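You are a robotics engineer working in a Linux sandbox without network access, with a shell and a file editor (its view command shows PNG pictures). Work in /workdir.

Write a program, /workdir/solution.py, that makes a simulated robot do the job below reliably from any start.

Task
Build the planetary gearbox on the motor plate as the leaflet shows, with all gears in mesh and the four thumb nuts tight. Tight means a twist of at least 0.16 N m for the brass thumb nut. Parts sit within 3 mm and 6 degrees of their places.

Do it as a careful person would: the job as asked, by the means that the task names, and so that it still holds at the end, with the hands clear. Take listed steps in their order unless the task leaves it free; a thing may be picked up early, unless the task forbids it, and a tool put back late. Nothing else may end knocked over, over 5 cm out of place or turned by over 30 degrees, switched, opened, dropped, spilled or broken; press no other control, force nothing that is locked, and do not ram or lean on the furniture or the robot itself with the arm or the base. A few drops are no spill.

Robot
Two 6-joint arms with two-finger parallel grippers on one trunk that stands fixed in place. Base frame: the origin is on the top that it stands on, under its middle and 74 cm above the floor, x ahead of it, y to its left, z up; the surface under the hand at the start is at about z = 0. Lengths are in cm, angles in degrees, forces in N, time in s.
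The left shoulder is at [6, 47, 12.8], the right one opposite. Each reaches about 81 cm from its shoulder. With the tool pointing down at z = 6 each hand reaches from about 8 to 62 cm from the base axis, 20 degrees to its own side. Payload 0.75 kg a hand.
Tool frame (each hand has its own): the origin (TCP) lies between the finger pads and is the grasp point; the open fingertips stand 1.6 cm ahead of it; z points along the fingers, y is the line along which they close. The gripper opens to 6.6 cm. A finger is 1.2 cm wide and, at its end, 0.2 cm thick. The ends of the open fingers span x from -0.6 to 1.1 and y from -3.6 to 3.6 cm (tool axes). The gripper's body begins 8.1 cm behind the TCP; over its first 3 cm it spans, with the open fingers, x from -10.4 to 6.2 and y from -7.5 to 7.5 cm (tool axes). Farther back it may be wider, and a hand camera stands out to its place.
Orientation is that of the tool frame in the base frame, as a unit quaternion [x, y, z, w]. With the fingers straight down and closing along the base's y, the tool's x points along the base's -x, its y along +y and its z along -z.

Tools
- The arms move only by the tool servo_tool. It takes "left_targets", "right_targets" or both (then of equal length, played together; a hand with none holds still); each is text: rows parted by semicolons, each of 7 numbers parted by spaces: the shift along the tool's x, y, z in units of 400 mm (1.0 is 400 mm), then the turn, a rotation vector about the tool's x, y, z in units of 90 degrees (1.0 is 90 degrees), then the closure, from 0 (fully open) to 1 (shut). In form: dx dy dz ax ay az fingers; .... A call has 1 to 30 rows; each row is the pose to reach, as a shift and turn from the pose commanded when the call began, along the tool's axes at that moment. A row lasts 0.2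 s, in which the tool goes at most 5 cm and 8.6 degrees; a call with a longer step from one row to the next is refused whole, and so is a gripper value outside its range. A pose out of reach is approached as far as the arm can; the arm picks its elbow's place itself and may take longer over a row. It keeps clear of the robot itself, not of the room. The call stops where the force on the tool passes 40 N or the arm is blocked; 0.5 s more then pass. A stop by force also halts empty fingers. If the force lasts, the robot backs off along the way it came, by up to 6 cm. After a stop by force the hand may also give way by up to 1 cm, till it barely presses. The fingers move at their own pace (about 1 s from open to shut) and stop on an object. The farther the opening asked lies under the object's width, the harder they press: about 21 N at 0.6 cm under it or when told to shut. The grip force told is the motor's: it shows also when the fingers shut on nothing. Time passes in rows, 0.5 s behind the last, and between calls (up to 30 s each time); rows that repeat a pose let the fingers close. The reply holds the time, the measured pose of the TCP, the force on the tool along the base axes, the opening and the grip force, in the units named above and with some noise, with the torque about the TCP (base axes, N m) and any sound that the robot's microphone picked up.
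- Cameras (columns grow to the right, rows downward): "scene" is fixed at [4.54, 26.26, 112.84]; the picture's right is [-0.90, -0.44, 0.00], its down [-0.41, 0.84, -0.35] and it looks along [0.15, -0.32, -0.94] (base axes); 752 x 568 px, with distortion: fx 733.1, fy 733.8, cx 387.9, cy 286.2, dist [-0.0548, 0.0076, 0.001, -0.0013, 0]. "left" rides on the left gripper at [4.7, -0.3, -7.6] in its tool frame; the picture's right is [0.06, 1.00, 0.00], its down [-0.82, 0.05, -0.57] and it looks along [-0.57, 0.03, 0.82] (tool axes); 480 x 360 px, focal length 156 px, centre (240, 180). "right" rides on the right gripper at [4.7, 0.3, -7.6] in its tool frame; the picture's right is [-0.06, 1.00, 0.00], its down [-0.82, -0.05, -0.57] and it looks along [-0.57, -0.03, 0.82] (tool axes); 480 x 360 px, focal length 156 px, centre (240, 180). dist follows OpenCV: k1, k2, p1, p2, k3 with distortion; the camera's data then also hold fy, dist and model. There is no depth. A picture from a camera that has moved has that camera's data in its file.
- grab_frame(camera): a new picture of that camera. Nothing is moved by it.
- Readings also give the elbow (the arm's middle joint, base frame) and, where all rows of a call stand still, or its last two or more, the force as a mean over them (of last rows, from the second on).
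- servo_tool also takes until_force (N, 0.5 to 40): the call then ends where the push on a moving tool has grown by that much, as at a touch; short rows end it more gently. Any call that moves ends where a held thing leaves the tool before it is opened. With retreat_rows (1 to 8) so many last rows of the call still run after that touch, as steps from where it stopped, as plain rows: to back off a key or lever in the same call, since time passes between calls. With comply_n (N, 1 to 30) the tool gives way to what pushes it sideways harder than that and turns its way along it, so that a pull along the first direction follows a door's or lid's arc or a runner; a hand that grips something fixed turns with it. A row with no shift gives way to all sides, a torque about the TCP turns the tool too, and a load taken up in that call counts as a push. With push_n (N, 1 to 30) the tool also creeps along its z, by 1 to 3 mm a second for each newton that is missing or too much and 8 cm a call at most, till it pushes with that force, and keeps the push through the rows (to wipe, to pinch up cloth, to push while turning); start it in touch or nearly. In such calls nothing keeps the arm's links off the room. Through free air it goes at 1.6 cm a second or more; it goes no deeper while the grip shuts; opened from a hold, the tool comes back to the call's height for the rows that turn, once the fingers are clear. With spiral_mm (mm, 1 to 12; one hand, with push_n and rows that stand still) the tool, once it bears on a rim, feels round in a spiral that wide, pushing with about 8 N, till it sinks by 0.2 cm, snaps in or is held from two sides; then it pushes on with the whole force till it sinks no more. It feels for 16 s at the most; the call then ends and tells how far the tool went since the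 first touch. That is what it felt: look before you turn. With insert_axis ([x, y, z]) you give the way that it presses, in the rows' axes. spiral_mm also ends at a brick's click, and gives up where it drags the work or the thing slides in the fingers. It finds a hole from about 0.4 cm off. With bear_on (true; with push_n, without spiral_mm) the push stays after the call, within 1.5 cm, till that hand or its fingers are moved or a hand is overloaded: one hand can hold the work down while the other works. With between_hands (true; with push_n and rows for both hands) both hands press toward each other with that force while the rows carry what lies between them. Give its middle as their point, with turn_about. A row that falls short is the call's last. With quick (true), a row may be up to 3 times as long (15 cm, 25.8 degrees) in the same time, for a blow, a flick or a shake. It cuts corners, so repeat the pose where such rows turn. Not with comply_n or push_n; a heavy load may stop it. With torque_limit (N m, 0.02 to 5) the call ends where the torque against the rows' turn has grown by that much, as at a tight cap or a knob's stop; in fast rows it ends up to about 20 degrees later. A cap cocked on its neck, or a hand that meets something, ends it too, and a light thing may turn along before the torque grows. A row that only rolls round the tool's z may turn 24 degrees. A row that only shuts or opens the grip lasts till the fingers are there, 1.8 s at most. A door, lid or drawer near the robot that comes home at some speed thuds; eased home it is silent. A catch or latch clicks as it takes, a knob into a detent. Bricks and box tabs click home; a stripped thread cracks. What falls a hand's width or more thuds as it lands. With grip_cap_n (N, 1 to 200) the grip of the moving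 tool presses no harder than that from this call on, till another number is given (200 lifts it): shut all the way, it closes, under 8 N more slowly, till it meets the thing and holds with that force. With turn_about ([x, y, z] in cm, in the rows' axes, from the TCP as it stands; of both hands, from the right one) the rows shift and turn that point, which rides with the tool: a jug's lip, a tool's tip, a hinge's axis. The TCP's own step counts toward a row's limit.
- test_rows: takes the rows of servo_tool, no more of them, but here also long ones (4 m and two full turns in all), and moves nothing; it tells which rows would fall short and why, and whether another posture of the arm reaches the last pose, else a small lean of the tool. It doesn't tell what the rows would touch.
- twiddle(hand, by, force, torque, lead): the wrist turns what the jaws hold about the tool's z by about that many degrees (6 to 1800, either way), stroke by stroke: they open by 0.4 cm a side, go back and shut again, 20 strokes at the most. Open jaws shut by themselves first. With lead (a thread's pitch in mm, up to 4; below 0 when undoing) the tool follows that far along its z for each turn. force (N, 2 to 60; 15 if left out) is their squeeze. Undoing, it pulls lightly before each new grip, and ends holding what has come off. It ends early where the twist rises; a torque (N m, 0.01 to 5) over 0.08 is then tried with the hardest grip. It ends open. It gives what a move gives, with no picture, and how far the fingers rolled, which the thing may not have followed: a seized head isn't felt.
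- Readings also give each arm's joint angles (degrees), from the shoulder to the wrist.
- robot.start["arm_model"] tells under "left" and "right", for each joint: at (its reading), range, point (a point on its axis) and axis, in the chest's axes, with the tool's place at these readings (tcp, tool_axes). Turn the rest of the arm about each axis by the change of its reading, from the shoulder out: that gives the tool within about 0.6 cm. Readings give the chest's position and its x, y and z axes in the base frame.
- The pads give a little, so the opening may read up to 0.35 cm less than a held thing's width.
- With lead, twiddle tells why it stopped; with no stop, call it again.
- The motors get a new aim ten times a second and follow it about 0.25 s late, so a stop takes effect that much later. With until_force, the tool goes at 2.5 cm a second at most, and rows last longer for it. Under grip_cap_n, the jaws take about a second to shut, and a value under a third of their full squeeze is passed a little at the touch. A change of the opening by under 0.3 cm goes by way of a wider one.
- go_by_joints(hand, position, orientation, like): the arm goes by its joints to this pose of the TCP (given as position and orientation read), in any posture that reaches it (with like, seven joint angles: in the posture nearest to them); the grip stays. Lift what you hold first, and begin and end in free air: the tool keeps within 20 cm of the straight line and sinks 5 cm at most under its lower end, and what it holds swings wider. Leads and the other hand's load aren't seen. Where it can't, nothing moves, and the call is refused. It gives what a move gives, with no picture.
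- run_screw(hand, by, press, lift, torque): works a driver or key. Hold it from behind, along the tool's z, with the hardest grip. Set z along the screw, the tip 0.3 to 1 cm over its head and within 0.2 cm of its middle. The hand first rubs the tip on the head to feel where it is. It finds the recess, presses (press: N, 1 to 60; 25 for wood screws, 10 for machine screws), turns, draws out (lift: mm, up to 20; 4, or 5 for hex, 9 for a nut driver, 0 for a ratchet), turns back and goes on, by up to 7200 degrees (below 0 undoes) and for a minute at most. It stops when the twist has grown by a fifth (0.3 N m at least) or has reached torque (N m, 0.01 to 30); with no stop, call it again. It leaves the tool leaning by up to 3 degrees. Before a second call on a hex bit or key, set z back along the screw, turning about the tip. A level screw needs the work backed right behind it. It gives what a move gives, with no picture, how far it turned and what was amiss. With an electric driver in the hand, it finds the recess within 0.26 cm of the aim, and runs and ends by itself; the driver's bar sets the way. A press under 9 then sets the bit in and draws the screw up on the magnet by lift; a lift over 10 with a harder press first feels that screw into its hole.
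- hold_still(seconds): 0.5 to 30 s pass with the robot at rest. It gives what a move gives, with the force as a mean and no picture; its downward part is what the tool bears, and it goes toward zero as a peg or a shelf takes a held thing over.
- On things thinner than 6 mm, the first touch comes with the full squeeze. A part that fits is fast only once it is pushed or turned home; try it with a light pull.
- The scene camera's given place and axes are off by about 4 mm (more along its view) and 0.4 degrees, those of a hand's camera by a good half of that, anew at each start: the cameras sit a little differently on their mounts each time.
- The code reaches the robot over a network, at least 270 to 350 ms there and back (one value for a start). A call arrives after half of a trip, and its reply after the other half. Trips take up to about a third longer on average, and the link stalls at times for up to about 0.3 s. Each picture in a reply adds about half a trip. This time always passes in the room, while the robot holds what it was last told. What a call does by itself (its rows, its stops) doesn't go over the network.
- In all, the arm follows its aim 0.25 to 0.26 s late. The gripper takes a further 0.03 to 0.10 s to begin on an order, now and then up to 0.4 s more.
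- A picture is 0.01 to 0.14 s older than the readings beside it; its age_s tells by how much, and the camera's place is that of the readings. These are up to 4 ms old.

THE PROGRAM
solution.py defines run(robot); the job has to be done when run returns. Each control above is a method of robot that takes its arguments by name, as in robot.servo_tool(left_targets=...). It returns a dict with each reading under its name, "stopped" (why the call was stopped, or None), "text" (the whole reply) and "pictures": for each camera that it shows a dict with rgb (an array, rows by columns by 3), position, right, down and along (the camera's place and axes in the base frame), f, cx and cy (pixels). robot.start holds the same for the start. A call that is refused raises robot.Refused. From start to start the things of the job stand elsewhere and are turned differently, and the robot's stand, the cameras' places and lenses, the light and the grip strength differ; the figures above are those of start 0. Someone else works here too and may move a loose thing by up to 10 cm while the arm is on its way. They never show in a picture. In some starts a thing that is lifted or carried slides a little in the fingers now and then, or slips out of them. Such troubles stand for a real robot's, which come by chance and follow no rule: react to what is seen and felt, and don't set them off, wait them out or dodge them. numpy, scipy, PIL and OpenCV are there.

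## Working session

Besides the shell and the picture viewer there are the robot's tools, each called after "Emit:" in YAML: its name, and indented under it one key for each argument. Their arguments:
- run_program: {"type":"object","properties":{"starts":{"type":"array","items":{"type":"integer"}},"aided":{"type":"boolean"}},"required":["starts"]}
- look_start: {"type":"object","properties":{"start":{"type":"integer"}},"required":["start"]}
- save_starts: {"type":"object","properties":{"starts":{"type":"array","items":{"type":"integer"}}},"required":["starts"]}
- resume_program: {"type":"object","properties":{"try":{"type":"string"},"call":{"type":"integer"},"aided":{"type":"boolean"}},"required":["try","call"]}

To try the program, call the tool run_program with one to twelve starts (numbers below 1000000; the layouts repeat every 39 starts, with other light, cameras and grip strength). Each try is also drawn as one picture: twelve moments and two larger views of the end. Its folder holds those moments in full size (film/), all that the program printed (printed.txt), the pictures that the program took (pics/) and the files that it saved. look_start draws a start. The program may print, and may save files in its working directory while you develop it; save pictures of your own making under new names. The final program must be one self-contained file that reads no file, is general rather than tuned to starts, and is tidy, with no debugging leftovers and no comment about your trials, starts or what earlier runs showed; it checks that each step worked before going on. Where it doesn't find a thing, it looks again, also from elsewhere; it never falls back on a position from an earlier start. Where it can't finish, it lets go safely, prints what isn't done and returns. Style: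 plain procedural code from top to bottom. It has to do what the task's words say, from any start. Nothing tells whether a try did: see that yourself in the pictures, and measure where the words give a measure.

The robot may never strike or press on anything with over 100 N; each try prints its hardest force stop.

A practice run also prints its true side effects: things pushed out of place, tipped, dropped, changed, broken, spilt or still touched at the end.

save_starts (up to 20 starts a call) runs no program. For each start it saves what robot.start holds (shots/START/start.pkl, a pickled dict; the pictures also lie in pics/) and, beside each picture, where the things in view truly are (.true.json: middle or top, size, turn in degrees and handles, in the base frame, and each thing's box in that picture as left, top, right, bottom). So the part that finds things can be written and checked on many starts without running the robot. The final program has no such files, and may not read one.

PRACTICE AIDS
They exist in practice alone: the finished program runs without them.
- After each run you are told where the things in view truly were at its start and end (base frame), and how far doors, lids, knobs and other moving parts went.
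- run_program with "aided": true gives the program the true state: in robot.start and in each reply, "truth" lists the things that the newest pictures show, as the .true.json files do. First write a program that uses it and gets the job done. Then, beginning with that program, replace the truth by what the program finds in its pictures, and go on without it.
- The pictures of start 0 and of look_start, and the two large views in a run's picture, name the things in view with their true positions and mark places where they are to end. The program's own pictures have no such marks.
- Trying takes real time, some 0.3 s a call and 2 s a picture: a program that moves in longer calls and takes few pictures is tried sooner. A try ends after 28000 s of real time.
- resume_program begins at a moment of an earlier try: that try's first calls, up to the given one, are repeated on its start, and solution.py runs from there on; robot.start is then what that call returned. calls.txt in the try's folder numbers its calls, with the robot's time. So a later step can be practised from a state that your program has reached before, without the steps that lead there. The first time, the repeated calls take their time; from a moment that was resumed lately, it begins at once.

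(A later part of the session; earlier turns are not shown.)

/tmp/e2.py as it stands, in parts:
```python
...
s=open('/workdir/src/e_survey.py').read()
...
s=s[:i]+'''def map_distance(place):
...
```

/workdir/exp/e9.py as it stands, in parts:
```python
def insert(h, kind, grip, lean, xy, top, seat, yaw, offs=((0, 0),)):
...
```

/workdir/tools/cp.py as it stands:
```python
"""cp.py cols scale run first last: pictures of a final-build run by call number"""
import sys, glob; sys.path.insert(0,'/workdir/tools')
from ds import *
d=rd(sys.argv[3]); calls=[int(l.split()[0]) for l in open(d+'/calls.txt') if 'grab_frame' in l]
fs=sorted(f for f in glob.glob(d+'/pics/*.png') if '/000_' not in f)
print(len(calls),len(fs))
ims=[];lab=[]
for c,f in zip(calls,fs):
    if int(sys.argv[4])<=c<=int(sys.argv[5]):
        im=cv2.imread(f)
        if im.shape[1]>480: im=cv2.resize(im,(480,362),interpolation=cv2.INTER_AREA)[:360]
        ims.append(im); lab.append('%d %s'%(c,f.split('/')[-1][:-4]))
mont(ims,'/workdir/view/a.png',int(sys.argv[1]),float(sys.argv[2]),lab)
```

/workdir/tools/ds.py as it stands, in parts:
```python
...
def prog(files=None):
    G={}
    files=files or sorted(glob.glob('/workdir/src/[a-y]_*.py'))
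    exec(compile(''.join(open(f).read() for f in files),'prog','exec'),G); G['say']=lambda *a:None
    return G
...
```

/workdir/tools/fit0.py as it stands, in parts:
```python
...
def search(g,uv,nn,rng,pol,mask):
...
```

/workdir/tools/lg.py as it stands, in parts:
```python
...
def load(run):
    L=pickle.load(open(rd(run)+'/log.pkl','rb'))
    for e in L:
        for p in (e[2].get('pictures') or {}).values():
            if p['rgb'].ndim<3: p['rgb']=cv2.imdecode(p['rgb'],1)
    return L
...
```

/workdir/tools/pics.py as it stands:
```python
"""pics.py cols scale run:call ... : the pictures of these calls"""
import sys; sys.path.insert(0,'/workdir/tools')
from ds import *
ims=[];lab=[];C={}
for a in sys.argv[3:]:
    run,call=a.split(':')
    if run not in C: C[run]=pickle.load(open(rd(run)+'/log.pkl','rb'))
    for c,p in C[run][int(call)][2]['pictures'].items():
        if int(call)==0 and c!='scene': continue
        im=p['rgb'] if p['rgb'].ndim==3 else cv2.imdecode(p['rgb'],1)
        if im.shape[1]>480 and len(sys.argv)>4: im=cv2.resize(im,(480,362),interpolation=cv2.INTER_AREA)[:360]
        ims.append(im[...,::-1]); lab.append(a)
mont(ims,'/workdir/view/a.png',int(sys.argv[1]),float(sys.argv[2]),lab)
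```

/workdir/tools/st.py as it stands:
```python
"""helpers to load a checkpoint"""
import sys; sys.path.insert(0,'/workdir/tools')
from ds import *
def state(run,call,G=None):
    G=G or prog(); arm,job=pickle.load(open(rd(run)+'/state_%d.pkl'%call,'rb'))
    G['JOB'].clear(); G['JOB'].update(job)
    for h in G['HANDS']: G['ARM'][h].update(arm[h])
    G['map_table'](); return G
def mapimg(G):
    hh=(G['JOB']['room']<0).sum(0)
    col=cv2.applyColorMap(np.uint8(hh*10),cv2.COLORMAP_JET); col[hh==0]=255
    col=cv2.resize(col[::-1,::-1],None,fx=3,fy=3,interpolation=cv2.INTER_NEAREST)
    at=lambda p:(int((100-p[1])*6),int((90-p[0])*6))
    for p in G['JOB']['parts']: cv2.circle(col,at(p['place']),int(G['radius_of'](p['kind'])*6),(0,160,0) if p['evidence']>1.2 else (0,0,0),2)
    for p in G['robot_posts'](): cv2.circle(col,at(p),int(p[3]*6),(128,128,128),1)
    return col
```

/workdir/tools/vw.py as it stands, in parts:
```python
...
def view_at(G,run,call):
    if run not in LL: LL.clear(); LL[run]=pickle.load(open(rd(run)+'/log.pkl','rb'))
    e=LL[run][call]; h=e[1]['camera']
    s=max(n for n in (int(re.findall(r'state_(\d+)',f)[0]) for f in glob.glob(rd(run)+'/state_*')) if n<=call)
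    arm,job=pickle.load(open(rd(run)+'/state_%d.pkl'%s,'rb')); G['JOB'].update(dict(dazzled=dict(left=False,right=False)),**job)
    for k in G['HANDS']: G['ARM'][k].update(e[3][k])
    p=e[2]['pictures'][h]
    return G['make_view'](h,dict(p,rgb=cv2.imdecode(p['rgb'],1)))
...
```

```bash
cd /workdir && cat src/e_survey.py; cat tools/locev.py
```

```text
# ---------------------------------------------------------------- finding things by their colours

BLOWN = 246  # a pixel with this much blue has lost its colour
FAINT, SURE = 0.12, 1.2  # the evidence from which a listed part is worth a look, and from which it counts as found


def ground(view, pixels, z):
    """Where the rays through these pixels come down to the height z; nan for rays that stay high."""
    camera = view['camera']
    rays = (pixels - view['centre']) / view['f'] @ camera[:3, :2].T + camera[:3, 2]
    return camera[:3, 3] + rays * (z - camera[2, 3]) / np.where(rays[..., 2:] < -0.15, rays[..., 2:], np.nan)


def learn_wood(views):
    """The colour of the table's wood as each camera renders it, as ratios to its blue, and whether it is blown."""
    points = grid(np.arange(5, 42), np.arange(-60, 60), [0])[None]
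    for name in {view['name'] for view in views}:
        colours = np.concatenate([sample(view['image'], project(view, view['camera'], points))[0]
                                  for view in views if view['name'] == name])
        JOB['dazzled'][name] = (colours[:, 2] >= BLOWN).sum() > 0.3 * np.isfinite(colours[:, 2]).sum()
        colours = colours[(colours[:, 2] > 50) & (colours[:, 0] < 215) & (colours[:, 0] > 1.22 * colours[:, 2])]
        JOB['wood'][name] = np.median(colours / colours[:, 2:], 0) if len(colours) > 30 else np.array([1.5, 1.28, 1])


def colour_masks(view):
    """Sorts the pixels by how they differ from wood of the same blue and from the wood round them."""
    image = view['image'] + 3
    blue = image[..., 2]
    like = blue[..., None] * JOB['wood'][view['name']]
    like = np.where(like < 205, like, 205 + 50 * np.tanh((like - 205) / 50))
    warmth = (image[..., 0] - like[..., 0]) / (np.maximum(like[..., 0] - blue, 0) + 6)
    yellow = np.log(image[..., 1] / like[..., 1])
    red = np.log(image[..., 0] / like[..., 0]) - yellow
    light = np.log(image.mean(-1))
    blown, dazzled = blue >= BLOWN, JOB['dazzled'][view['name']]
    wood = np.where(blown, dazzled, (warmth > -0.42) & (yellow < 0.25) & (abs(red) < 0.14) & (light > 3.5))
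    weight = cv2.blur(np.float32(wood), (41, 41)) + 1e-3
    light -= (cv2.blur(np.float32(np.where(wood, light, 0)), (41, 41)) + 1e-3 * 5) / weight
    white = np.where(blown, not dazzled, warmth < -0.55) & (red > -0.4) & (red < 0.05)
    table = (warmth > -0.42) & (abs(yellow) < 0.3) & (abs(red) < 0.3) & (light > -1.1)
    return {'wood': wood & (light > -0.9),
            'flat': table | (red < -0.45),
            'blown': blown,
            'grey': white & (light < -0.2),
            'sun': (red > 0.2) & (yellow > 0.05),
            'bearing': (red > 0.08) & (yellow < -0.03) & (light > -1.2),
            'planet': white & (light > -0.9),
            'ring': red < -0.45,
            'spacer': (light < -0.85) & (yellow < 0.15) & (abs(red) < 0.45),
            'brace': white & (light > -0.5),
            'nut': (yellow > 0.28) & (red < 0.2)}


def mask_of(view, name):
    """A colour mask of a view as a picture that is nan where the view is blanked."""
    if 'masks' not in view:
        view['masks'] = colour_masks(view)
    return view['masks'][name] + 0 * view['image'][..., 0]


def from_above(view, name, xs, ys, z):
    """A colour mask redrawn on a level grid."""
    points = np.dstack([*np.meshgrid(xs, ys, indexing='ij'), np.full((len(xs), len(ys)), z)])
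    return sample(mask_of(view, name), project(view, view['camera'], points))


def spot_plate(view, near, reach):
    """Where round this place the picture best shows a grey square of the plate's size with wood round it."""
    xs, ys = (np.arange(-half - 10, half + 10, 0.25) + middle for middle, half in zip(near, reach))
    grey, wood = (np.nan_to_num(from_above(view, name, xs, ys, PLATE_TOP)) for name in ('grey', 'wood'))
    inner, outer = (60, 60), (72, 72)
    border = (cv2.blur(wood, outer) * 72 ** 2 - cv2.blur(wood, inner) * 60 ** 2) / (72 ** 2 - 60 ** 2)
    score = (cv2.blur(grey - wood, inner) + 0.5 * border)[40:-40, 40:-40]
    row, column = np.unravel_index(score.argmax(), score.shape)
    return np.array([xs[row + 40], ys[column + 40], 0]), score.max()


def silhouette(view, kind, frame, margin=0.0):
    low, high = 0.7 * margin * np.array([-1, 1]) * (frame[2, 2] < 0.9) + [0, PARTS[kind]['height']]
    points = [polar(radius + margin, np.arange(24) * np.pi / 12, np.interp(z, [0, PARTS[kind]['height']], [low, high]))
              for radius, z in PARTS[kind]['profile']]
    return cv2.convexHull(np.float32(project(view, view['camera'], apply(frame, np.concatenate(points)))))[:, 0]


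def share_round(view, kind, frame, colour='wood'):
    """The share of a part's surroundings that has this colour."""
    margin = 0.3 + 2.5 * np.linalg.norm(frame[:3, 3] - view['camera'][:3, 3]) / view['f']
    return np.nan_to_num(sample(mask_of(view, colour), silhouette(view, kind, frame, margin))).mean()


def suspect(view, kind, frame):
    """Whether a match may be some other thing: a standing spacer with no bore, or a nut whose yellow spreads on."""
    if kind == 'spacer' and frame[2, 2] > 0.9:
        points = apply(frame, polar(np.array([[0.55], [0.25]]), TURNS, PARTS[kind]['height']))
        rim, bore = sample(view['image'], project(view, view['camera'], points)).mean(-1)
        return (rim < bore + 3).mean() > 0.15
    return kind == 'nut' and share_round(view, kind, frame, 'nut') > 0.11


def centroid(outline):
    moments = cv2.moments(outline)
    return np.array([moments['m10'], moments['m01']]) / max(moments['m00'], 1e-6)


def loose_part(kind, place, evidence, weight, arms):
    """An entry for the list of loose parts; arms is a complex number that turns four times as fast as the part."""
    return {'kind': kind, 'place': place * [1, 1, 0], 'evidence': evidence, 'weight': weight, 'arms': weight * arms,
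            'tilt': 0, 'tried': [], 'blind sides': [], 'doubts': 0, 'relays': 0}


def match_patch(view, kind, hull, place, tilt):
    """Centres a part's silhouette on a patch; gives how well the two agree, and the part's place."""
    for _ in range(2):
        middle = centroid(silhouette(view, kind, resting(kind, place, tilt)))
        place = place + np.r_[(ground(view, centroid(hull), 1) - ground(view, middle, 1))[:2], 0, 0]
    if not np.isfinite(place).all():
        return 0, place
    frame = resting(kind, place, tilt)
    outline = silhouette(view, kind, frame)
    shared = cv2.intersectConvexConvex(hull, outline)[0]
    overlap = shared / (cv2.contourArea(hull) + cv2.contourArea(outline) - shared)
    return overlap * share_round(view, kind, frame) ** 3, place


def find_parts(view):
    """The patches that have a part's colour, size and shape, and wood round them."""
    found = []
    for kind, part in PARTS.items():
        tilts = part.get('rests', ())[:1] if kind in JOB['lost'] else ()
        lies = [(0, 0)] + [(tilt, turn) for tilt in tilts for turn in (0, 90)]
        mask = np.uint8(mask_of(view, kind) > 0)
        labels, boxes, middles = cv2.connectedComponentsWithStats(cv2.dilate(mask, np.ones((2, 2))))[1:]
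        for label in np.flatnonzero(boxes[1:, 4] > 20) + 1:
            middle = ground(view, middles[label], part['height'] / 2)
            distance = np.linalg.norm(middle - view['camera'][:3, 3])
            if not (distance < 0.42 * view['f'] and -12 < middle[0] < 80 and abs(middle[1]) < 90):
                continue
            pixels = np.argwhere((labels == label) & (mask > 0))[:, None, ::-1]
            hull = cv2.convexHull(np.float32(pixels + [[0.4, 0], [-0.4, 0], [0, 0.4], [0, -0.4]]).reshape(-1, 2))[:, 0]
            spread = (ground(view, pixels, middle[2]) - middle) @ [1, 1j, 0]
            start = np.r_[middle[:2], 0, np.angle(np.nansum(spread ** 2)) / 2]
            match, place = max((match_patch(view, kind, hull, start + [0, 0, 0, turn * DEG], tilt * DEG)
                                for tilt, turn in lies), key=lambda one: one[0])
            if match > 0.35 and part['filled'][0] < len(pixels) / cv2.contourArea(hull) < part['filled'][1]:
                weight = (view['camera'][2, 3] / distance ** 2) ** 2
                found.append(dict(loose_part(kind, place[:3], match ** 2, weight, (spread ** 4).mean()),
                                  pixel=project(view, view['camera'], place[:3] + UP * middle[2])))
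    return found


def fallen_pose(view, kind, near):
    """The tilt and the place of a part that this picture shows fallen over rather than upright, or None."""
    fits = []
    for tilt in np.array((0,) + PARTS[kind]['rests']) * DEG:
        turns = np.arange(0, 360, 20 if np.sin(tilt) > 0.1 else 360) * DEG
        start = best_match(view, kind, np.r_[near[:3], 0], 1.2, turns, tilt)
        fit = fit_part(view, kind, start, start, [1, 1, 0.1], tilt=tilt)
        frame = resting(kind, fit['x'], tilt)
        edges = outline_edges(kind, invert(frame) @ view['camera'])
        score = fit['share'] + edge_scores(view, frame, edges, np.zeros((1, 3)))[0]
        fits.append((score + 0.1 * (tilt == 0), tilt, fit, frame))
    score, tilt, fit, frame = max(fits, key=lambda one: one[0])
    say('   rests', ['%.0f: %.2f %.2f' % (one[1] / DEG, one[0], one[2]['share']) for one in fits], round(share_round(view, kind, frame), 2))
    alone = share_round(view, kind, frame) > 0.6 and not suspect(view, kind, frame)
    return (tilt, fit['x']) if tilt and alone and score > LOOKS[kind]['fallen'] else None


def radius_of(kind):
    return max(radius for radius, _ in PARTS[kind]['profile'])


def note_parts(view):
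    """Adds what a picture shows to the list of loose parts."""
    for new in find_parts(view):
        for old in JOB['parts']:
            apart = np.linalg.norm(old['place'] - new['place'])
            if old['kind'] == new['kind'] and apart < 1.1 + radius_of(new['kind']) * (not old['doubts']):
                for name in ('weight', 'evidence', 'arms'):
                    old[name] += new[name]
                old['place'] = old['place'] + (new['place'] - old['place']) * new['weight'] / old['weight']
                break
        else:
            if np.abs(new['place'][:2] - JOB['plate'][:2]).max() > PLATE_HALF:
                JOB['parts'].append(new)


def calibrate_on_parts(hand, views):
    """Fits the errors of an arm that is too far from the plate to the parts that the other cameras have placed."""
    known = {kind: [part['place'][:2] for part in JOB['parts'] if part['kind'] == kind] for kind in PARTS}
    marks = [[new for new in find_parts(view) if known[new['kind']]] for view in views]
    found = [new for some in marks for new in some]

    def places(errors):
        moved = [dict(view, camera=true_tool(hand, view['q'], errors) @ camera_mount(hand, errors)) for view in views]
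        return np.array([ground(view, new['pixel'], PARTS[new['kind']]['height'] / 2)[:2]
                         for view, some in zip(moved, marks) for new in some])

    x = ARM[hand]['errors']
    for scale in (5, 4, 3, 2, 1.5, 1, 1, 0.7) if found else ():
        goals = np.array([min(known[new['kind']], key=lambda one: np.linalg.norm(one - place))
                          for new, place in zip(found, places(x))])
        weights = scale / (scale ** 2 + ((places(x) - goals) ** 2).sum(1, keepdims=True))
        x, _ = solve(lambda y: np.r_[y / ERROR_SPREAD, np.nan_to_num(weights * (places(y) - goals)).ravel()], x, 1)
    ARM[hand]['errors'] = x


# ---------------------------------------------------------------- the map of what stands on the table

MAP_X, MAP_Y = np.arange(-20, 90, 0.5), np.arange(-100, 100, 0.5)


def robot_posts():
    """The arms' feet and the scene camera's pole as upright tubes: x, y, inner radius, outer radius, top."""
    feet = [(*arm['shoulder'][:2], -9, radius, top)
            for arm in ARM.values() for radius, top in ((FOOT_RADIUS, FOOT_TOP), (7.3, 15))]
    return feet + [(0, 0, -9, 7.3, 3.5), (0, 0, -9, 5.8, 100)]


def map_distance(place):
    return np.hypot(MAP_X[:, None] - place[0], MAP_Y - place[1])


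def bare_table(views):
    """The map's cells that most pictures show as bare table, and those of the plate and the robot."""
    votes = 0
    for view in views:
        flat, blown = (from_above(view, name, MAP_X, MAP_Y, 0) for name in ('flat', 'blown'))
        told = (blown < 0.5) & (map_distance(view['camera'][:, 3]) < 1.3 * view['camera'][2, 3])
        votes += told * ((flat > 0.5) - 0.45) * (3 if view['name'] == 'scene' else 1)
    plate = np.maximum(abs(MAP_X[:, None] - JOB['plate'][0]), abs(MAP_Y - JOB['plate'][1])) < PLATE_HALF + 2.5
    robot = (MAP_X[:, None] < 0) | np.any([map_distance(post) < post[3] + 1 for post in robot_posts()], 0)
    return (votes > 0) | plate | robot


def map_table():
    """The room left at each height. What is neither bare table nor a part rises away from the robot like a leaflet."""
    spots = [(part['evidence'], map_distance(part['place']) < radius_of(part['kind']) + 1.7) for part in JOB['parts']]
    JOB['bare'] |= np.any([spot for evidence, spot in spots if evidence > SURE], 0)
    taken = cv2.morphologyEx(np.uint8(~JOB['bare']), cv2.MORPH_OPEN, np.ones((3, 3)))
    labels, boxes = cv2.connectedComponentsWithStats(taken)[1:3]
    large = cv2.morphologyEx(taken * (boxes[labels, 4] > 1500), cv2.MORPH_CLOSE, np.ones((21, 1))) > 0
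    JOB['bare'] |= np.any([spot for _, spot in spots], 0) & ~large
    taken = cv2.morphologyEx(np.uint8(~JOB['bare']), cv2.MORPH_OPEN, np.ones((3, 3))) | large
    heights = np.zeros(taken.shape, np.float32)
    for row in range(1, len(MAP_X)):
        heights[row] = taken[row] * np.clip(heights[row - 1] + 0.5 * 1.7, 2.5, 22)
    layers = [np.uint8(heights > level) for level in range(24)]
    JOB['room'] = np.array([cv2.distanceTransform(1 - layer, cv2.DIST_L2, 3)
                            - cv2.distanceTransform(layer, cv2.DIST_L2, 3) for layer in layers]) / 2
"""locev.py kind oldsrc step run...: locate and fit_held under old and new code"""
import sys; sys.path.insert(0,'/workdir/tools')
from vw import *
kind,step=sys.argv[1],int(sys.argv[3])
GS=[prog(sorted(glob.glob(sys.argv[2]+'/[a-y]_*.py'))),prog()]; log=[]; R=[];H=[]
for G in GS: G['say']=lambda *a: log.append(a); G['fallen_pose']=lambda *a: None
for d in [d for r in sys.argv[4:] for d in sorted(glob.glob('/workdir/runs/%s*'%r))]:
    run=os.path.basename(d); k=None; c=0
    for t in open(d+'/trace.txt'):
        w=t.split()
        if len(w)>2 and w[1]=='MOVE': k=w[2]; n=0; tilt=int(re.search(r' (\d+) (TRUE.*)?$',t.rstrip('\n')).group(1))
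        if k!=kind or tilt: continue
        m=re.match(r' *(\d+) +locate \[(.*?)\] \S+ (\S+) \d+ \d+ by \[(.*?)\]',t)
        if m:
            n+=1; c+=1
            if c%step and float(m.group(3))>0.75: continue
            x=np.array(m.group(2).split(),float); place=np.r_[x-np.array(m.group(4).split(),float),0]; o=[]
            for G in GS:
                v=view_at(G,run,int(w[0])); log.clear()
                y=G['locate'](v,{'kind':kind,'tilt':0,'doubts':0,'blind sides':[]},place,n>1); o.append((y,log[-1][3]))
            R.append([o[0][1],o[1][1]])
            if any(y is None for y,_ in o) or np.linalg.norm(o[0][0][:3]-o[1][0][:3])>0.15: print(run,w[0],n,x,[(None if y is None else y[:3]-x,float(s)) for y,s in o])
        elif w[1]=='held' and c%step==0:
            o=[]
            for G in GS:
                v=view_at(G,run,int(w[0])); h=v['name']; G['ARM'][h]['held']=dict(G['ARM'][h]['held']); log.clear(); G['fit_held'](h,v); o.append((G['ARM'][h]['held']['grip'][:3,3],log[0][2]))
            H.append(np.r_[o[1][0]-o[0][0],o[0][1],o[1][1]])
print('locate shares',np.percentile(R,[5,25,50],axis=0).T); H=np.array(H); print(len(H),'held change rms',np.sqrt((H[:,:3]**2).mean(0)),'max',abs(H[:,:3]).max(0),np.percentile(H[:,3:],[5,50],axis=0).T)
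```

```bash
cd /workdir && rm -f view/a.png; python tools/pics.py 4 0.66 050_start170:339 050_start170:341 050_start170:343 050_start170:345 050_start170:455 050_start170:457 050_start170:459 050_start170:461
```

```text
(no output)
```

View /workdir/view/a.png

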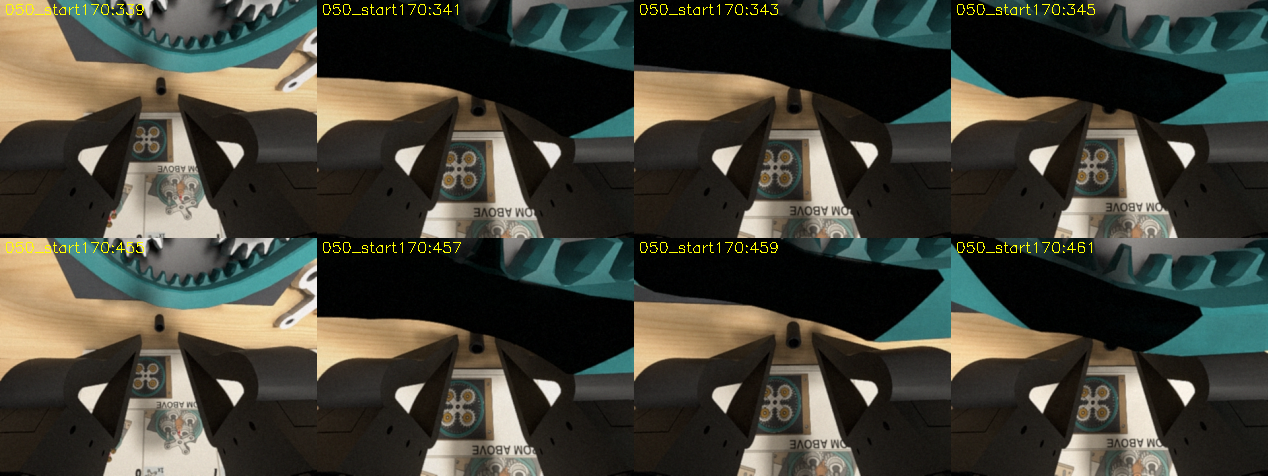

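```bash
cd /workdir && cat tools/vw.py; ls -d runs/*/log.pkl | cut -d/ -f2 | cut -d_ -f1 | uniq -c | tail -20; nproc; df -h /workdir | tail -1
```

```text
"""a view of a dev run's call under the present code"""
import sys,re; sys.path.insert(0,'/workdir/tools')
from st import *
LL={}
def view_at(G,run,call):
    if run not in LL: LL.clear(); LL[run]=pickle.load(open(rd(run)+'/log.pkl','rb'))
    e=LL[run][call]; h=e[1]['camera']
    s=max(n for n in (int(re.findall(r'state_(\d+)',f)[0]) for f in glob.glob(rd(run)+'/state_*')) if n<=call)
    arm,job=pickle.load(open(rd(run)+'/state_%d.pkl'%s,'rb')); G['JOB'].update(dict(dazzled=dict(left=False,right=False)),**job)
    for k in G['HANDS']: G['ARM'][k].update(e[3][k])
    p=e[2]['pictures'][h]
    return G['make_view'](h,dict(p,rgb=cv2.imdecode(p['rgb'],1)))
def crop(G,v,at,edges=None,half=30,k=8,gain=1):
    c=G['project'](v,v['camera'],np.array(at[:3],float)+[0,0,1]).round().astype(int)
    im=np.pad(np.nan_to_num(v['image']),((half,half),(half,half),(0,0)))[c[1]:c[1]+2*half,c[0]:c[0]+2*half,::-1]
    im=cv2.resize((255*(im/255)**(1/gain)).clip(0,255).astype(np.uint8),None,fx=k,fy=k,interpolation=cv2.INTER_CUBIC)
    if edges is not None:
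        for p in G['project'](v,v['camera'],edges): cv2.circle(im,tuple(((p-c+half+0.5)*k).astype(int).tolist()),1,(0,255,0),-1)
    return im
      1 027
     12 028
      1 030
      1 031
      1 032
     12 033
      1 034
      9 035
      7 036
     12 037
      1 039
      1 040
      1 041
      9 042
     12 043
     12 044
      2 046
     12 047
     12 048
      2 050
2
/dev/vda        252G   21G   61G  26% /
```

```bash
cd /workdir && cat > tools/spev.py <<'E'
"""spev.py run...: first looks at standing spacers, with how much of their surroundings is as dark as they are"""
import sys; sys.path.insert(0,'/workdir/tools')
from vw import *
G=prog(); G['say']=lambda *a: None; out=[]
for d in [d for r in sys.argv[2:] for d in sorted(glob.glob('/workdir/runs/%s*'%r))]:
    run=os.path.basename(d); k=None
    if not os.path.exists(d+'/log.pkl'): continue
    for t in open(d+'/trace.txt'):
        w=t.split()
        if len(w)>2 and w[1]=='MOVE':
            k=w[2]; n=0; tilt=int(re.search(r' (\d+) (TRUE.*)?$',t.rstrip('\n')).group(1))
            m=re.search(r'TRUE \[(.*?)\].* z (\S+)',t); tr=np.r_[np.array(m.group(1).split(','),float),float(m.group(2))] if m else None
        if k!='spacer' or tilt: continue
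        m=re.match(r' *(\d+) +locate \[(.*?)\] \S+ (\S+) \d+ \d+ by \[(.*?)\]',t)
        if m:
            n+=1
            if n>1: continue
            x=np.array(m.group(2).split(),float); v=view_at(G,run,int(w[0]))
            fit=G['fit_part'](v,'spacer',np.r_[x,0],np.r_[x,0],[1,1,0.25])
            real=None if tr is None else bool(np.hypot(*(tr[:2]-x[:2]))<2.5 and tr[2]<1)
            out.append(dict(run=run,call=int(w[0]),x=fit['x'],share=fit['share'],real=real,view={a:(b.astype(np.float16) if a=='image' else b) for a,b in v.items()},wood=dict(G['JOB']['wood']),dz=dict(G['JOB']['dazzled'])))
pickle.dump(out,open(sys.argv[1],'wb')); print(len(out),sum(o['real'] is True for o in out),sum(o['real'] is False for o in out))
E
(python tools/spev.py /tmp/sp1.pkl 050 048 047 046 037 & python tools/spev.py /tmp/sp2.pkl 044 043 042 036 035; wait)
```

```text
160 136 24
211 174 37
```

```bash
cd /workdir && cat > /tmp/sp.py <<'E'
import sys; sys.path.insert(0,'/workdir/tools')
from vw import *
G=prog(); D=pickle.load(open('/tmp/sp1.pkl','rb'))+pickle.load(open('/tmp/sp2.pkl','rb'))
R=[]
for o in D:
    v=dict(o['view'],image=o['view']['image'].astype(np.float32)); G['JOB'].update(wood=o['wood'],dazzled=o['dz'])
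    fr=G['standing'](o['x']); g=v['image'].mean(-1)
    body=np.nanmedian(G['sample'](v['image'],G['silhouette'](v,'spacer',fr,-0.25)).mean(-1))
    rd_=G['sample'](v['image'],G['silhouette'](v,'spacer',fr,0.45)).mean(-1)
    R.append((o['real'],o['share'],G['suspect'](v,'spacer',fr),body,np.mean(rd_<1.5*body+4),np.mean(rd_<2*body),G['share_round'](v,'spacer',fr,'spacer'),G['share_round'](v,'spacer',fr)))
R=np.array(R,float); t=R[:,0]==1
print('true pct',np.percentile(R[t,1:],[0,1,5,50,95,99,100],axis=0))
for o,r in zip(D,R):
    if (r[0]==0 and r[1]>0.4) or (r[0]==1 and (r[1]<0.76 or r[4]>0.05 or r[6]>0.25)): print(o['run'],o['call'],o['x'][:2],r)
E
python /tmp/sp.py
```

```text
true pct [[  0.06   0.     3.15   0.     0.     0.     0.34]
 [  0.4    0.     7.04   0.     0.     0.     0.6 ]
 [  0.8    0.     9.32   0.     0.     0.     0.96]
 [  0.89   0.    22.39   0.     0.     0.     1.  ]
 [  0.99   0.    38.71   0.     0.     0.     1.  ]
 [  1.     1.    68.45   0.54   0.64   0.03   1.  ]
 [  1.     1.   148.87   1.     1.     0.1    1.  ]]
050_start170 350 [ 23.45 -44.4 ] [ 0.    0.49  1.   13.46  0.19  0.19  0.25  0.76]
050_start170 424 [ 23.23 -45.12] [ 0.    0.47  1.   27.05  0.42  0.42  0.43  0.46]
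050_start170 435 [ 22.36 -44.8 ] [ 0.    0.61  1.   28.09  0.27  0.35  0.31  0.57]
050_start170 483 [ 22.75 -43.99] [ 0.    0.46  1.   39.76  0.46  0.46  0.33  0.58]
050_start170 536 [ 22.69 -43.99] [ 0.    0.42  1.   34.85  0.35  0.42  0.32  0.62]
050_start170 609 [ 22.42 -45.18] [ 0.    0.67  1.   30.55  0.42  0.42  0.37  0.52]
050_start170 641 [ 23.54 -45.54] [ 0.    0.5   1.   43.26  0.42  0.46  0.36  0.57]
050_start170 663 [ 22.4  -45.18] [ 0.    0.57  1.   35.03  0.42  0.42  0.34  0.51]
048_start151 342 [ 18.14 -34.8 ] [ 0.    0.49  1.   32.03  0.38  0.38  0.38  0.54]
048_start151 353 [37.82  9.71] [ 1.    0.79  0.   30.99  0.35  0.35  0.    0.64]
048_start151 362 [37.8   9.68] [ 1.    0.81  0.   33.7   0.54  0.54  0.    0.59]
048_start157 321 [ 22.81 -45.44] [ 0.    0.44  1.   34.37  0.38  0.42  0.35  0.65]
048_start162 346 [ 17.58 -39.73] [ 0.    0.46  1.   17.27  0.23  0.27  0.24  0.5 ]
047_start148 288 [ 40.59 -20.73] [ 1.    0.75  0.   17.48  0.    0.    0.03  1.  ]
047_start151 326 [ 18.35 -34.03] [ 0.    0.43  1.   25.27  0.35  0.35  0.38  0.48]
047_start151 337 [39.27  9.52] [  1.     0.31   1.   103.12   0.58   1.     0.08   0.76]
047_start153 447 [ 23.23 -40.29] [ 0.    0.42  1.   28.04  0.38  0.42  0.39  0.54]
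046_start140 333 [ 22.65 -24.49] [ 0.    0.47  1.   29.19  0.35  0.38  0.38  0.55]
044_start112 341 [ 18.35 -33.73] [ 0.    0.42  1.   35.94  0.38  0.38  0.38  0.58]
044_start112 352 [37.91  9.7 ] [ 1.    0.76  0.   23.25  0.46  0.5   0.    0.62]
044_start112 361 [39.18  9.83] [ 1.    0.38  1.   82.14  0.54  0.65  0.1   0.71]
044_start112 434 [ 17.92 -33.86] [ 0.    0.5   1.   29.38  0.42  0.42  0.42  0.58]
044_start112 445 [37.97  9.73] [ 1.    0.88  0.   24.04  0.5   0.54  0.    0.6 ]
044_start128 299 [32.81 -5.45] [  1.     0.06   1.   148.87   1.     1.     0.     1.  ]
043_start110 416 [45.54  3.3 ] [ 1.    0.79  1.   32.54  0.08  0.31  0.    1.  ]
043_start112 366 [ 18.44 -35.43] [ 0.    0.51  1.   34.87  0.38  0.38  0.34  0.58]
043_start112 377 [36.55  8.68] [ 1.    0.22  1.   27.68  0.73  0.81  0.08  0.34]
043_start112 398 [ 18.37 -34.27] [ 0.    0.47  1.   15.43  0.31  0.31  0.36  0.55]
043_start112 420 [37.97  9.7 ] [ 1.    0.81  0.   20.88  0.42  0.46  0.03  0.58]
043_start114 438 [ 23.18 -40.2 ] [ 0.    0.4   1.   37.5   0.42  0.42  0.39  0.53]
043_start119 277 [ 21.21 -28.64] [ 0.    0.92  0.   21.16  0.    0.    0.    1.  ]
042_start19 400 [ 24.04 -39.33] [ 0.    0.5   1.   38.87  0.25  0.25  0.22  0.41]
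042_start20 386 [ 19.67 -43.91] [ 0.    0.51  1.   46.12  0.23  0.23  0.17  0.19]
042_start20 469 [ 19.81 -44.23] [ 0.    0.44  1.   46.13  0.27  0.27  0.15  0.36]
042_start20 552 [ 20.26 -43.99] [ 0.    0.51  1.   39.53  0.19  0.27  0.07  0.71]
042_start20 635 [ 18.92 -44.48] [ 0.    0.46  1.   35.89  0.17  0.25  0.21  0.41]
042_start26 594 [ 24.2  -54.48] [ 0.    0.54  1.   31.45  0.27  0.31  0.29  0.5 ]
042_start26 669 [ 24.18 -54.54] [ 0.    0.54  1.   17.04  0.23  0.23  0.26  0.74]
042_start27 693 [ 23.69 -39.65] [ 0.    0.42  1.   17.14  0.19  0.35  0.26  0.74]
035_start101 335 [ 23.65 -24.04] [ 0.    0.43  1.   25.65  0.38  0.38  0.36  0.58]
035_start102 347 [ 61.87 -28.34] [ 1.    0.71  0.   22.87  0.    0.    0.    1.  ]
035_start105 332 [23.41  1.52] [1.   0.72 0.   3.15 0.   0.   0.   1.  ]
```

```bash
cd /workdir && grep -n "def make_view" -A32 src/c_sight.py; cat > /tmp/sp2.py <<'E'
import sys,json; sys.path.insert(0,'/workdir/tools')
from vw import *
G=prog(); G['say']=lambda *a: None
v0=view_at(G,'050_start170',350)
for n in (368,370,372,376):
    f='/workdir/runs/049_start170/pics/%d_right'%n; j=json.load(open(f+'.json')); j['rgb']=cv2.imread(f+'.png')[...,::-1].copy()
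    cam=G['given_camera'](j); tool=cam@G['invert'](G['ARM']['right']['drawn mount']); tool[:3,3]-=G['ARM']['right']['camera shift']
    G['ARM']['right']['q']=G['inverse']('right',tool)
    v=G['make_view']('right',j)
    for dx,dy in ((0,0),(.7,0),(-.7,0),(0,.7),(0,-.7)):
        place=np.array([23.2+dx,-44.7+dy,0,0]); st=G['best_match'](v,'spacer',place,1.5,[0]); fit=G['fit_part'](v,'spacer',st,place,[1,1,0.25]); fr=G['standing'](fit['x'])
        print(n,fit['x'][:3],round(fit['share'],2),G['suspect'](v,'spacer',fr),round(G['share_round'](v,'spacer',fr,'spacer'),2))
E
python /tmp/sp2.py
```

```text
39:def make_view(hand, picture, fingers=False):
40-    arm, view = ARM[hand], plain_view(hand, picture)
41-    view.update(q=inverse(hand, shifted(view['camera'], -arm['camera shift']) @ invert(arm['drawn mount'])))
42-    place_view(view)
43-    for side in () if fingers else (-1, 1):
44-        for corners in (FINGER_CORNERS, FINGER_BOSS):
45-            cover(view, camera_mount(hand), (corners + [0, arm['width'] / 2, 0]) * [1, side, 1], 3)
46-    return view
47-
48-
49-def sample(image, pixels):
50-    """The picture's colours at these pixels; nan where it is blanked or ends."""
51-    flat = pixels.reshape(-1, pixels.shape[-2], 2).astype(np.float32)
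52-    colours = cv2.remap(image, flat, None, cv2.INTER_LINEAR, borderValue=[np.nan] * 4)
53-    return colours.reshape(pixels.shape[:-1] + image.shape[2:])
54-
55-
56-def edge_normals(view, camera, edges):
57-    """Edges are rows of (point, tangent, colour weights); the normals point to their right."""
58-    pixels = project(view, camera, edges[:, :3])
59-    along = project(view, camera, edges[:, :3] + 1e-3 * edges[:, 3:6]) - pixels
60-    return pixels, along[:, ::-1] * [-1, 1] / (np.linalg.norm(along, axis=1, keepdims=True) + 1e-12)
61-
62-
63-def contrast(change, edges):
64-    """How strongly a change of colour across each edge is of the kind expected; any kind, if it has no weights."""
65-    weights = edges[:, None, 6:]
66-    expected = np.where(weights.any(-1), (change * weights).sum(-1), np.sqrt((change ** 2).mean(-1)))
67-    return np.where((weights == BRASS).all(-1), abs(expected), expected)
68-
69-
70-def shade_gain(colours):
71-    """Edges in the shade count for more, by up to three times."""
368 [ 23.39 -44.44   0.11] 0.56 True 0.22
368 [ 23.39 -44.44   0.1 ] 0.57 True 0.22
368 [ 23.39 -44.44   0.13] 0.56 True 0.22
368 [ 23.39 -44.43   0.13] 0.57 True 0.22
368 [ 23.39 -44.45   0.11] 0.56 True 0.22
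370 [ 23.41 -44.57  -0.1 ] 0.51 True 0.26
370 [ 23.41 -44.57  -0.11] 0.51 True 0.25
370 [ 23.41 -44.57  -0.1 ] 0.5 True 0.26
370 [ 23.41 -44.56  -0.07] 0.49 True 0.26
370 [ 23.41 -44.57  -0.09] 0.5 True 0.26
372 [ 22.47 -44.41   0.16] 0.4 True 0.26
372 [ 23.58 -44.72  -0.12] 0.44 True 0.25
372 [ 23.58 -44.68  -0.06] 0.5 True 0.25
372 [ 23.57 -44.74  -0.16] 0.44 True 0.26
372 [ 22.4  -44.51  -0.1 ] 0.29 True 0.27
376 [ 22.67 -44.35  -0.16] 0.28 True 0.28
376 [ 22.58 -44.48  -0.15] 0.38 True 0.24
376 [ 23.95 -44.69  -0.11] 0.33 True 0.2
376 [ 24.47 -44.58  -0.22] 0.49 True 0.19
376 [ 22.61 -44.46  -0.13] 0.35 True 0.25
```

```bash
cd /workdir && cat tools/st.py; ls runs/050_start170/state_* | tr '\n' ' '; cat > /tmp/op.py <<'E'
import sys; sys.path.insert(0,'/workdir/tools')
from st import *
G=prog(); G['say']=lambda *a: None
arm,job=pickle.load(open(rd('050_start170')+'/state_337.pkl','rb')); G['JOB'].update(job,room=np.load(rd('050_start170')+'/room.npz')['room'].astype(np.float32))
for h in G['HANDS']: G['ARM'][h].update(arm[h])
G['map_table']()
print(G['JOB']['plate'],G['JOB']['placers'])
for p in G['candidates']('spacer'): print(p['place'],p['evidence'],p['doubts'])
p=[p for p in G['candidates']('spacer') if abs(p['place'][0]-45)<2][0]
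o=G['pick_options'](p); s=G['seat_options']('spacer',0)
for k,(c,t) in sorted(o.items(),key=lambda kv:kv[1][0]):
    tool=G['standing'](np.r_[p['place'],t])@G['grasp']('spacer',k[1])
    pts=G['placed']([tool],G['gripper_points'](1.3+2.2)); posts=G['known_posts'](p['place'],1.15)
    g=G['gaps'](pts,posts)[0]
    print(k,round(c,1),round(t/G['DEG']%360),'seat',round(s.get(k,(99,))[0],1),'plate/board/map',g[:3],'posts',np.sort(g[3:])[:3])
E
python /tmp/op.py
```

```text
"""helpers to load a checkpoint"""
import sys; sys.path.insert(0,'/workdir/tools')
from ds import *
def state(run,call,G=None):
    G=G or prog(); arm,job=pickle.load(open(rd(run)+'/state_%d.pkl'%call,'rb'))
    G['JOB'].clear(); G['JOB'].update(job)
    for h in G['HANDS']: G['ARM'][h].update(arm[h])
    G['map_table'](); return G
def mapimg(G):
    hh=(G['JOB']['room']<0).sum(0)
    col=cv2.applyColorMap(np.uint8(hh*10),cv2.COLORMAP_JET); col[hh==0]=255
    col=cv2.resize(col[::-1,::-1],None,fx=3,fy=3,interpolation=cv2.INTER_NEAREST)
    at=lambda p:(int((100-p[1])*6),int((90-p[0])*6))
    for p in G['JOB']['parts']: cv2.circle(col,at(p['place']),int(G['radius_of'](p['kind'])*6),(0,160,0) if p['evidence']>1.2 else (0,0,0),2)
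    for p in G['robot_posts'](): cv2.circle(col,at(p),int(p[3]*6),(128,128,128),1)
    return col
runs/050_start170/state_108.pkl runs/050_start170/state_126.pkl runs/050_start170/state_144.pkl runs/050_start170/state_165.pkl runs/050_start170/state_183.pkl runs/050_start170/state_202.pkl runs/050_start170/state_220.pkl runs/050_start170/state_238.pkl runs/050_start170/state_256.pkl runs/050_start170/state_281.pkl runs/050_start170/state_301.pkl runs/050_start170/state_319.pkl runs/050_start170/state_337.pkl runs/050_start170/state_347.pkl runs/050_start170/state_357.pkl runs/050_start170/state_401.pkl runs/050_start170/state_410.pkl runs/050_start170/state_420.pkl runs/050_start170/state_432.pkl runs/050_start170/state_442.pkl runs/050_start170/state_452.pkl runs/050_start170/state_470.pkl runs/050_start170/state_480.pkl runs/050_start170/state_490.pkl runs/050_start170/state_534.pkl runs/050_start170/state_543.pkl runs/050_start170/state_553.pkl runs/050_start170/state_563.pkl runs/050_start170/state_607.pkl runs/050_start170/state_616.pkl runs/050_start170/state_625.pkl runs/050_start170/state_637.pkl runs/050_start170/state_649.pkl runs/050_start170/state_660.pkl runs/050_start170/state_670.pkl runs/050_start170/state_684.pkl runs/050_start170/state_702.pkl runs/050_start170/state_72.pkl runs/050_start170/state_720.pkl runs/050_start170/state_775.pkl runs/050_start170/state_831.pkl runs/050_start170/state_882.pkl runs/050_start170/state_895.pkl runs/050_start170/state_90.pkl [33.87 -0.36 -0.03] ['left', 'right']
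[45.24 -1.81  0.  ] 1.9318843 0
[ 22.79 -44.59   0.  ] 1.5460737 0
('right', (10, 0)) 11.1 4 seat 0.5 plate/board/map [0.7  2.17 0.63] posts [0.01 0.28 0.53]
('left', (40, 0)) 12.9 259 seat 6.3 plate/board/map [0.37 1.31 0.25] posts [-0.03  0.9   0.92]
('left', (30, 0)) 15.2 259 seat 3.5 plate/board/map [ 0.36  1.33 -0.19] posts [0.1  0.45 0.92]
('right', (-10, 0)) 19.3 169 seat 1.4 plate/board/map [0.16 1.86 4.  ] posts [-0.1   0.18  0.2 ]
('left', (20, 0)) 20.6 259 seat 1.6 plate/board/map [ 0.34  1.3  -0.18] posts [0.   0.49 1.07]
('left', (-30, 0)) 20.8 79 seat 3.8 plate/board/map [ 0.35  1.33 -0.17] posts [0.09 0.38 0.97]
('left', (-20, 0)) 21.4 79 seat 1.9 plate/board/map [ 0.35  1.3  -0.19] posts [0.   0.37 0.91]
('right', (30, 0)) 30.2 94 seat 3.6 plate/board/map [-0.07  1.19 -0.96] posts [0.3  0.69 0.94]
('right', (-30, 0)) 31.0 274 seat 4.4 plate/board/map [-0.07  1.19 -1.  ] posts [0.29 1.2  1.45]
('right', (-20, 0)) 33.7 274 seat 2.2 plate/board/map [ 0.11  1.18 -0.58] posts [-0.01  0.1   0.56]
('right', (20, 0)) 37.0 49 seat 1.6 plate/board/map [-0.61  1.23  2.19] posts [-0.35 -0.17  0.36]
('right', (40, 0)) 45.5 94 seat 7.2 plate/board/map [-0.09  1.19 -1.83] posts [0.76 1.64 1.76]
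```

```bash
cd /workdir && python - <<'E'
import re,glob,os,numpy as np
seen=set()
for d in sorted(glob.glob('runs/04[2-8]_*')+glob.glob('runs/050*')+glob.glob('runs/03[5-7]_*')):
    if not os.path.exists(d+'/trace.txt'): continue
    s=int(d.split('start')[1]); seen.add(s%39); L=open(d+'/trace.txt').read().split('\n'); had=set()
    for i,t in enumerate(L):
        m=re.match(r' *(\d+) MOVE (\w+) \[(.*?)\] (\w+) (\(.*?\)) (.*) (\S+) (\d+) TRUE \[(.*?)\].* z (\S+)',t)
        if not m: continue
        p=np.array(m.group(3).split(),float); tr=np.array(m.group(9).split(','),float)
        key=(m.group(2),tuple(tr))
        if np.hypot(*(p-tr))>2.5 or key in had or int(m.group(8)): continue
        had.add(key)
        if float(m.group(7))>7:
            j=i+1
            while j<len(L) and ' MOVE ' not in L[j]: j+=1
            ev=[w for w in ('NOT THERE close','NOT THERE\n','NOT HELD','LOST','!!','seated','relay') if w in '\n'.join(L[i:j])+'\n']
            print(s%39,os.path.basename(d),m.group(1),m.group(2),tr,m.group(4),m.group(5),'relay' if 'array' in m.group(6) else '',m.group(7),ev)
print(len(seen))
E
```

```text
3 035_start81 146 bearing [ 57.9 -24.2] right (40, 0) relay 8.0 ['relay']
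3 035_start81 360 brace [41.   0.1] right (10, 0)  12.8 ['seated']
3 035_start81 602 nut [ 7.1 33.9] left (-30, 0) relay 7.1 ['NOT THERE\n']
9 035_start87 151 bearing [47.2  1.7] right (20, 0) relay 25.4 ['relay']
0 036_start0 142 bearing [44.4 -1. ] right (30, 0) relay 7.6 ['relay']
9 037_start9 145 bearing [47.2  1.7] right (20, 0) relay 22.5 ['relay']
23 042_start23 268 bearing [45.5 15.3] left (0, 0)  9.8 ['seated']
25 042_start25 70 sun [ 66.6 -27.2] right (40, 0) relay 7.1 ['relay']
33 043_start111 74 sun [ 8.4 -9.5] left (40, 0) relay 19.4 ['relay']
33 043_start111 108 bearing [47.6 16.7] left (0, 0)  32.2 ['seated']
33 043_start111 127 bearing [50.   4.1] left (-20, 0)  39.4 ['!!']
33 043_start111 163 bearing [35.3 -8.1] left (-30, 0) relay 47.3 ['NOT THERE\n']
33 043_start111 177 bearing [33.3  3.2] left (-20, 0)  50.9 ['seated']
33 043_start111 234 planet [16.1 15.6] left (30, 0) relay 25.0 ['relay']
33 043_start111 266 planet [42.7 -1.1] right (20, 0) relay 40.3 ['NOT THERE\n']
33 043_start111 277 planet [29.4 -5.1] left (-20, 0)  41.8 ['seated']
33 043_start111 311 planet [ 35.9 -20.7] right (-30, 0) relay 716.0 ['!!']
34 043_start112 373 spacer [37.8  9.3] left (30, 0) relay 20.2 ['NOT THERE\n']
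35 043_start113 317 planet [44.   2.2] left (0, 0)  38.5 ['seated']
36 043_start114 323 planet [45.   7.1] left (40, 0) relay 39.6 ['relay']
0 043_start117 142 bearing [44.4 -1. ] left (30, 0) relay 13.9 ['relay']
3 043_start120 547 nut [ 7.1 33.9] left (40, 0) relay 46.6 ['NOT THERE close', '!!']
4 043_start121 234 planet [ 51.1 -26.1] right (-30, 0) relay 14.8 ['relay']
33 044_start111 151 bearing [47.6 16.7] left (0, 0)  15.5 ['seated']
33 044_start111 227 planet [ 35.9 -20.7] right (0, 0) relay 7.8 ['relay']
33 044_start111 314 spacer [ 46.8 -15.3] right (0, 0) relay 7.5 ['relay']
33 044_start111 348 spacer [ 42.4 -26.2] right (0, 0) relay 7.5 ['relay']
3 044_start120 171 bearing [ 57.9 -24.2] right (40, 0) relay 8.0 ['relay']
15 046_start132 561 nut [21.  68.8] left (-30, 0) relay 20.9 ['NOT THERE\n']
0 048_start156 144 bearing [44.4 -1. ] right (30, 0) relay 7.5 ['relay']
4 048_start160 242 planet [ 51.1 -26.1] right (30, 0) relay 14.1 ['relay']
14 050_start170 337 spacer [44.9 -1.1] right (10, 0)  11.5 ['NOT THERE close']
39
```

```bash
cd /workdir && rm -f view/a.png; python tools/cp.py 4 0.66 049_start174 140 184; cp view/a.png view/b.png; rm view/a.png; python tools/cp.py 4 0.66 049_start174 559 594
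```

```text
178 178
178 178
```

View /workdir/view/b.png

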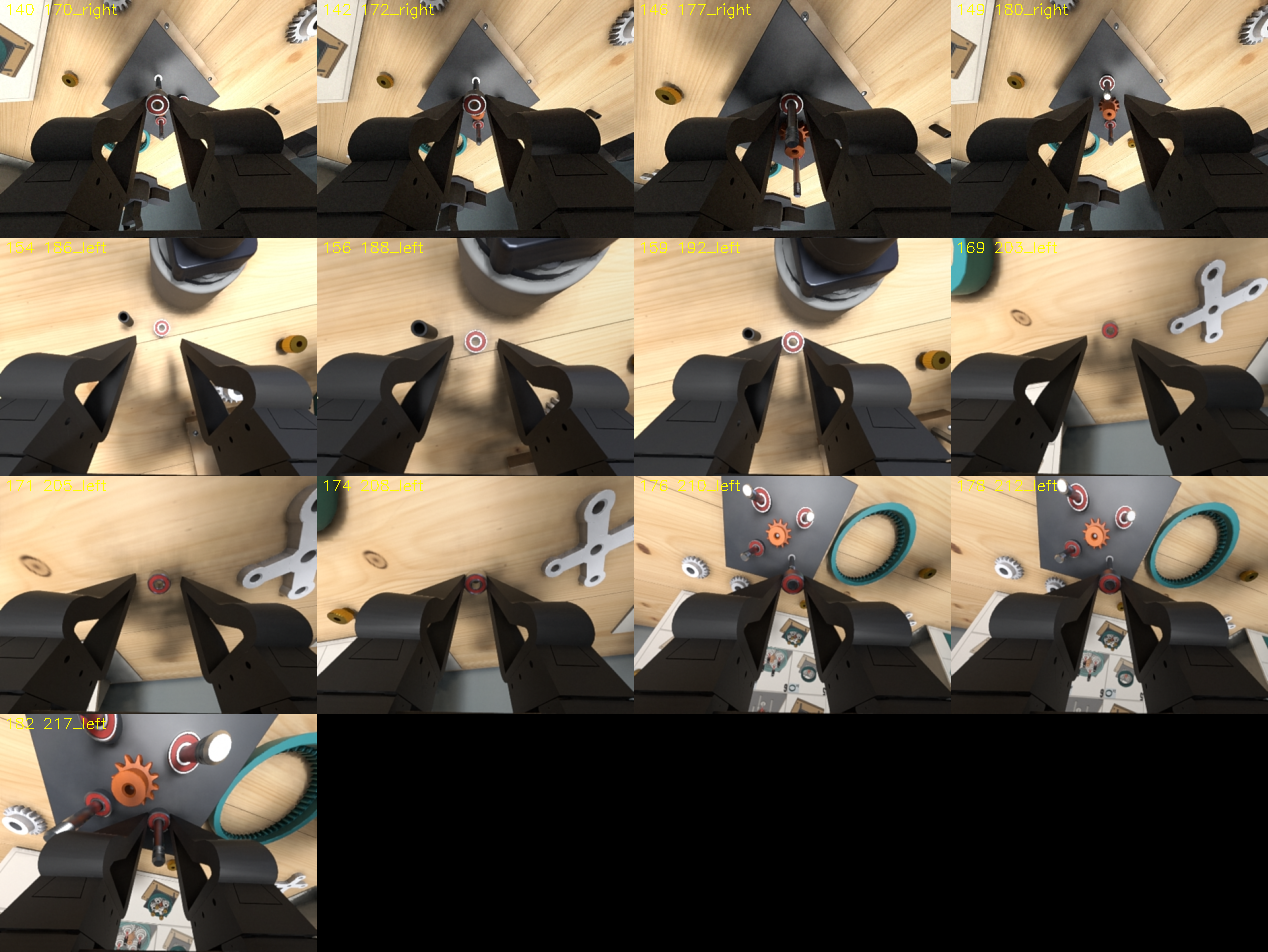

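View /workdir/view/a.png

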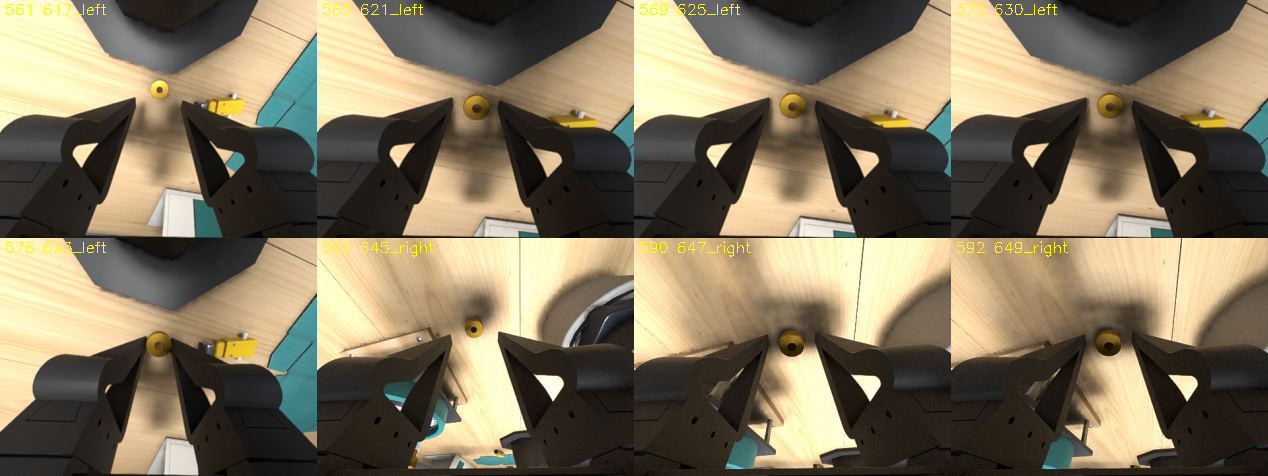

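```bash
cd /workdir && cat > solution.py <<'E'
def run(robot):
    print({k: v for k, v in robot.start.items() if k.startswith('left') or k in ('stopped', 'text')})
    robot.grab_frame(camera='scene'); robot.grab_frame(camera='left')
E
```

```text
(no output)
```

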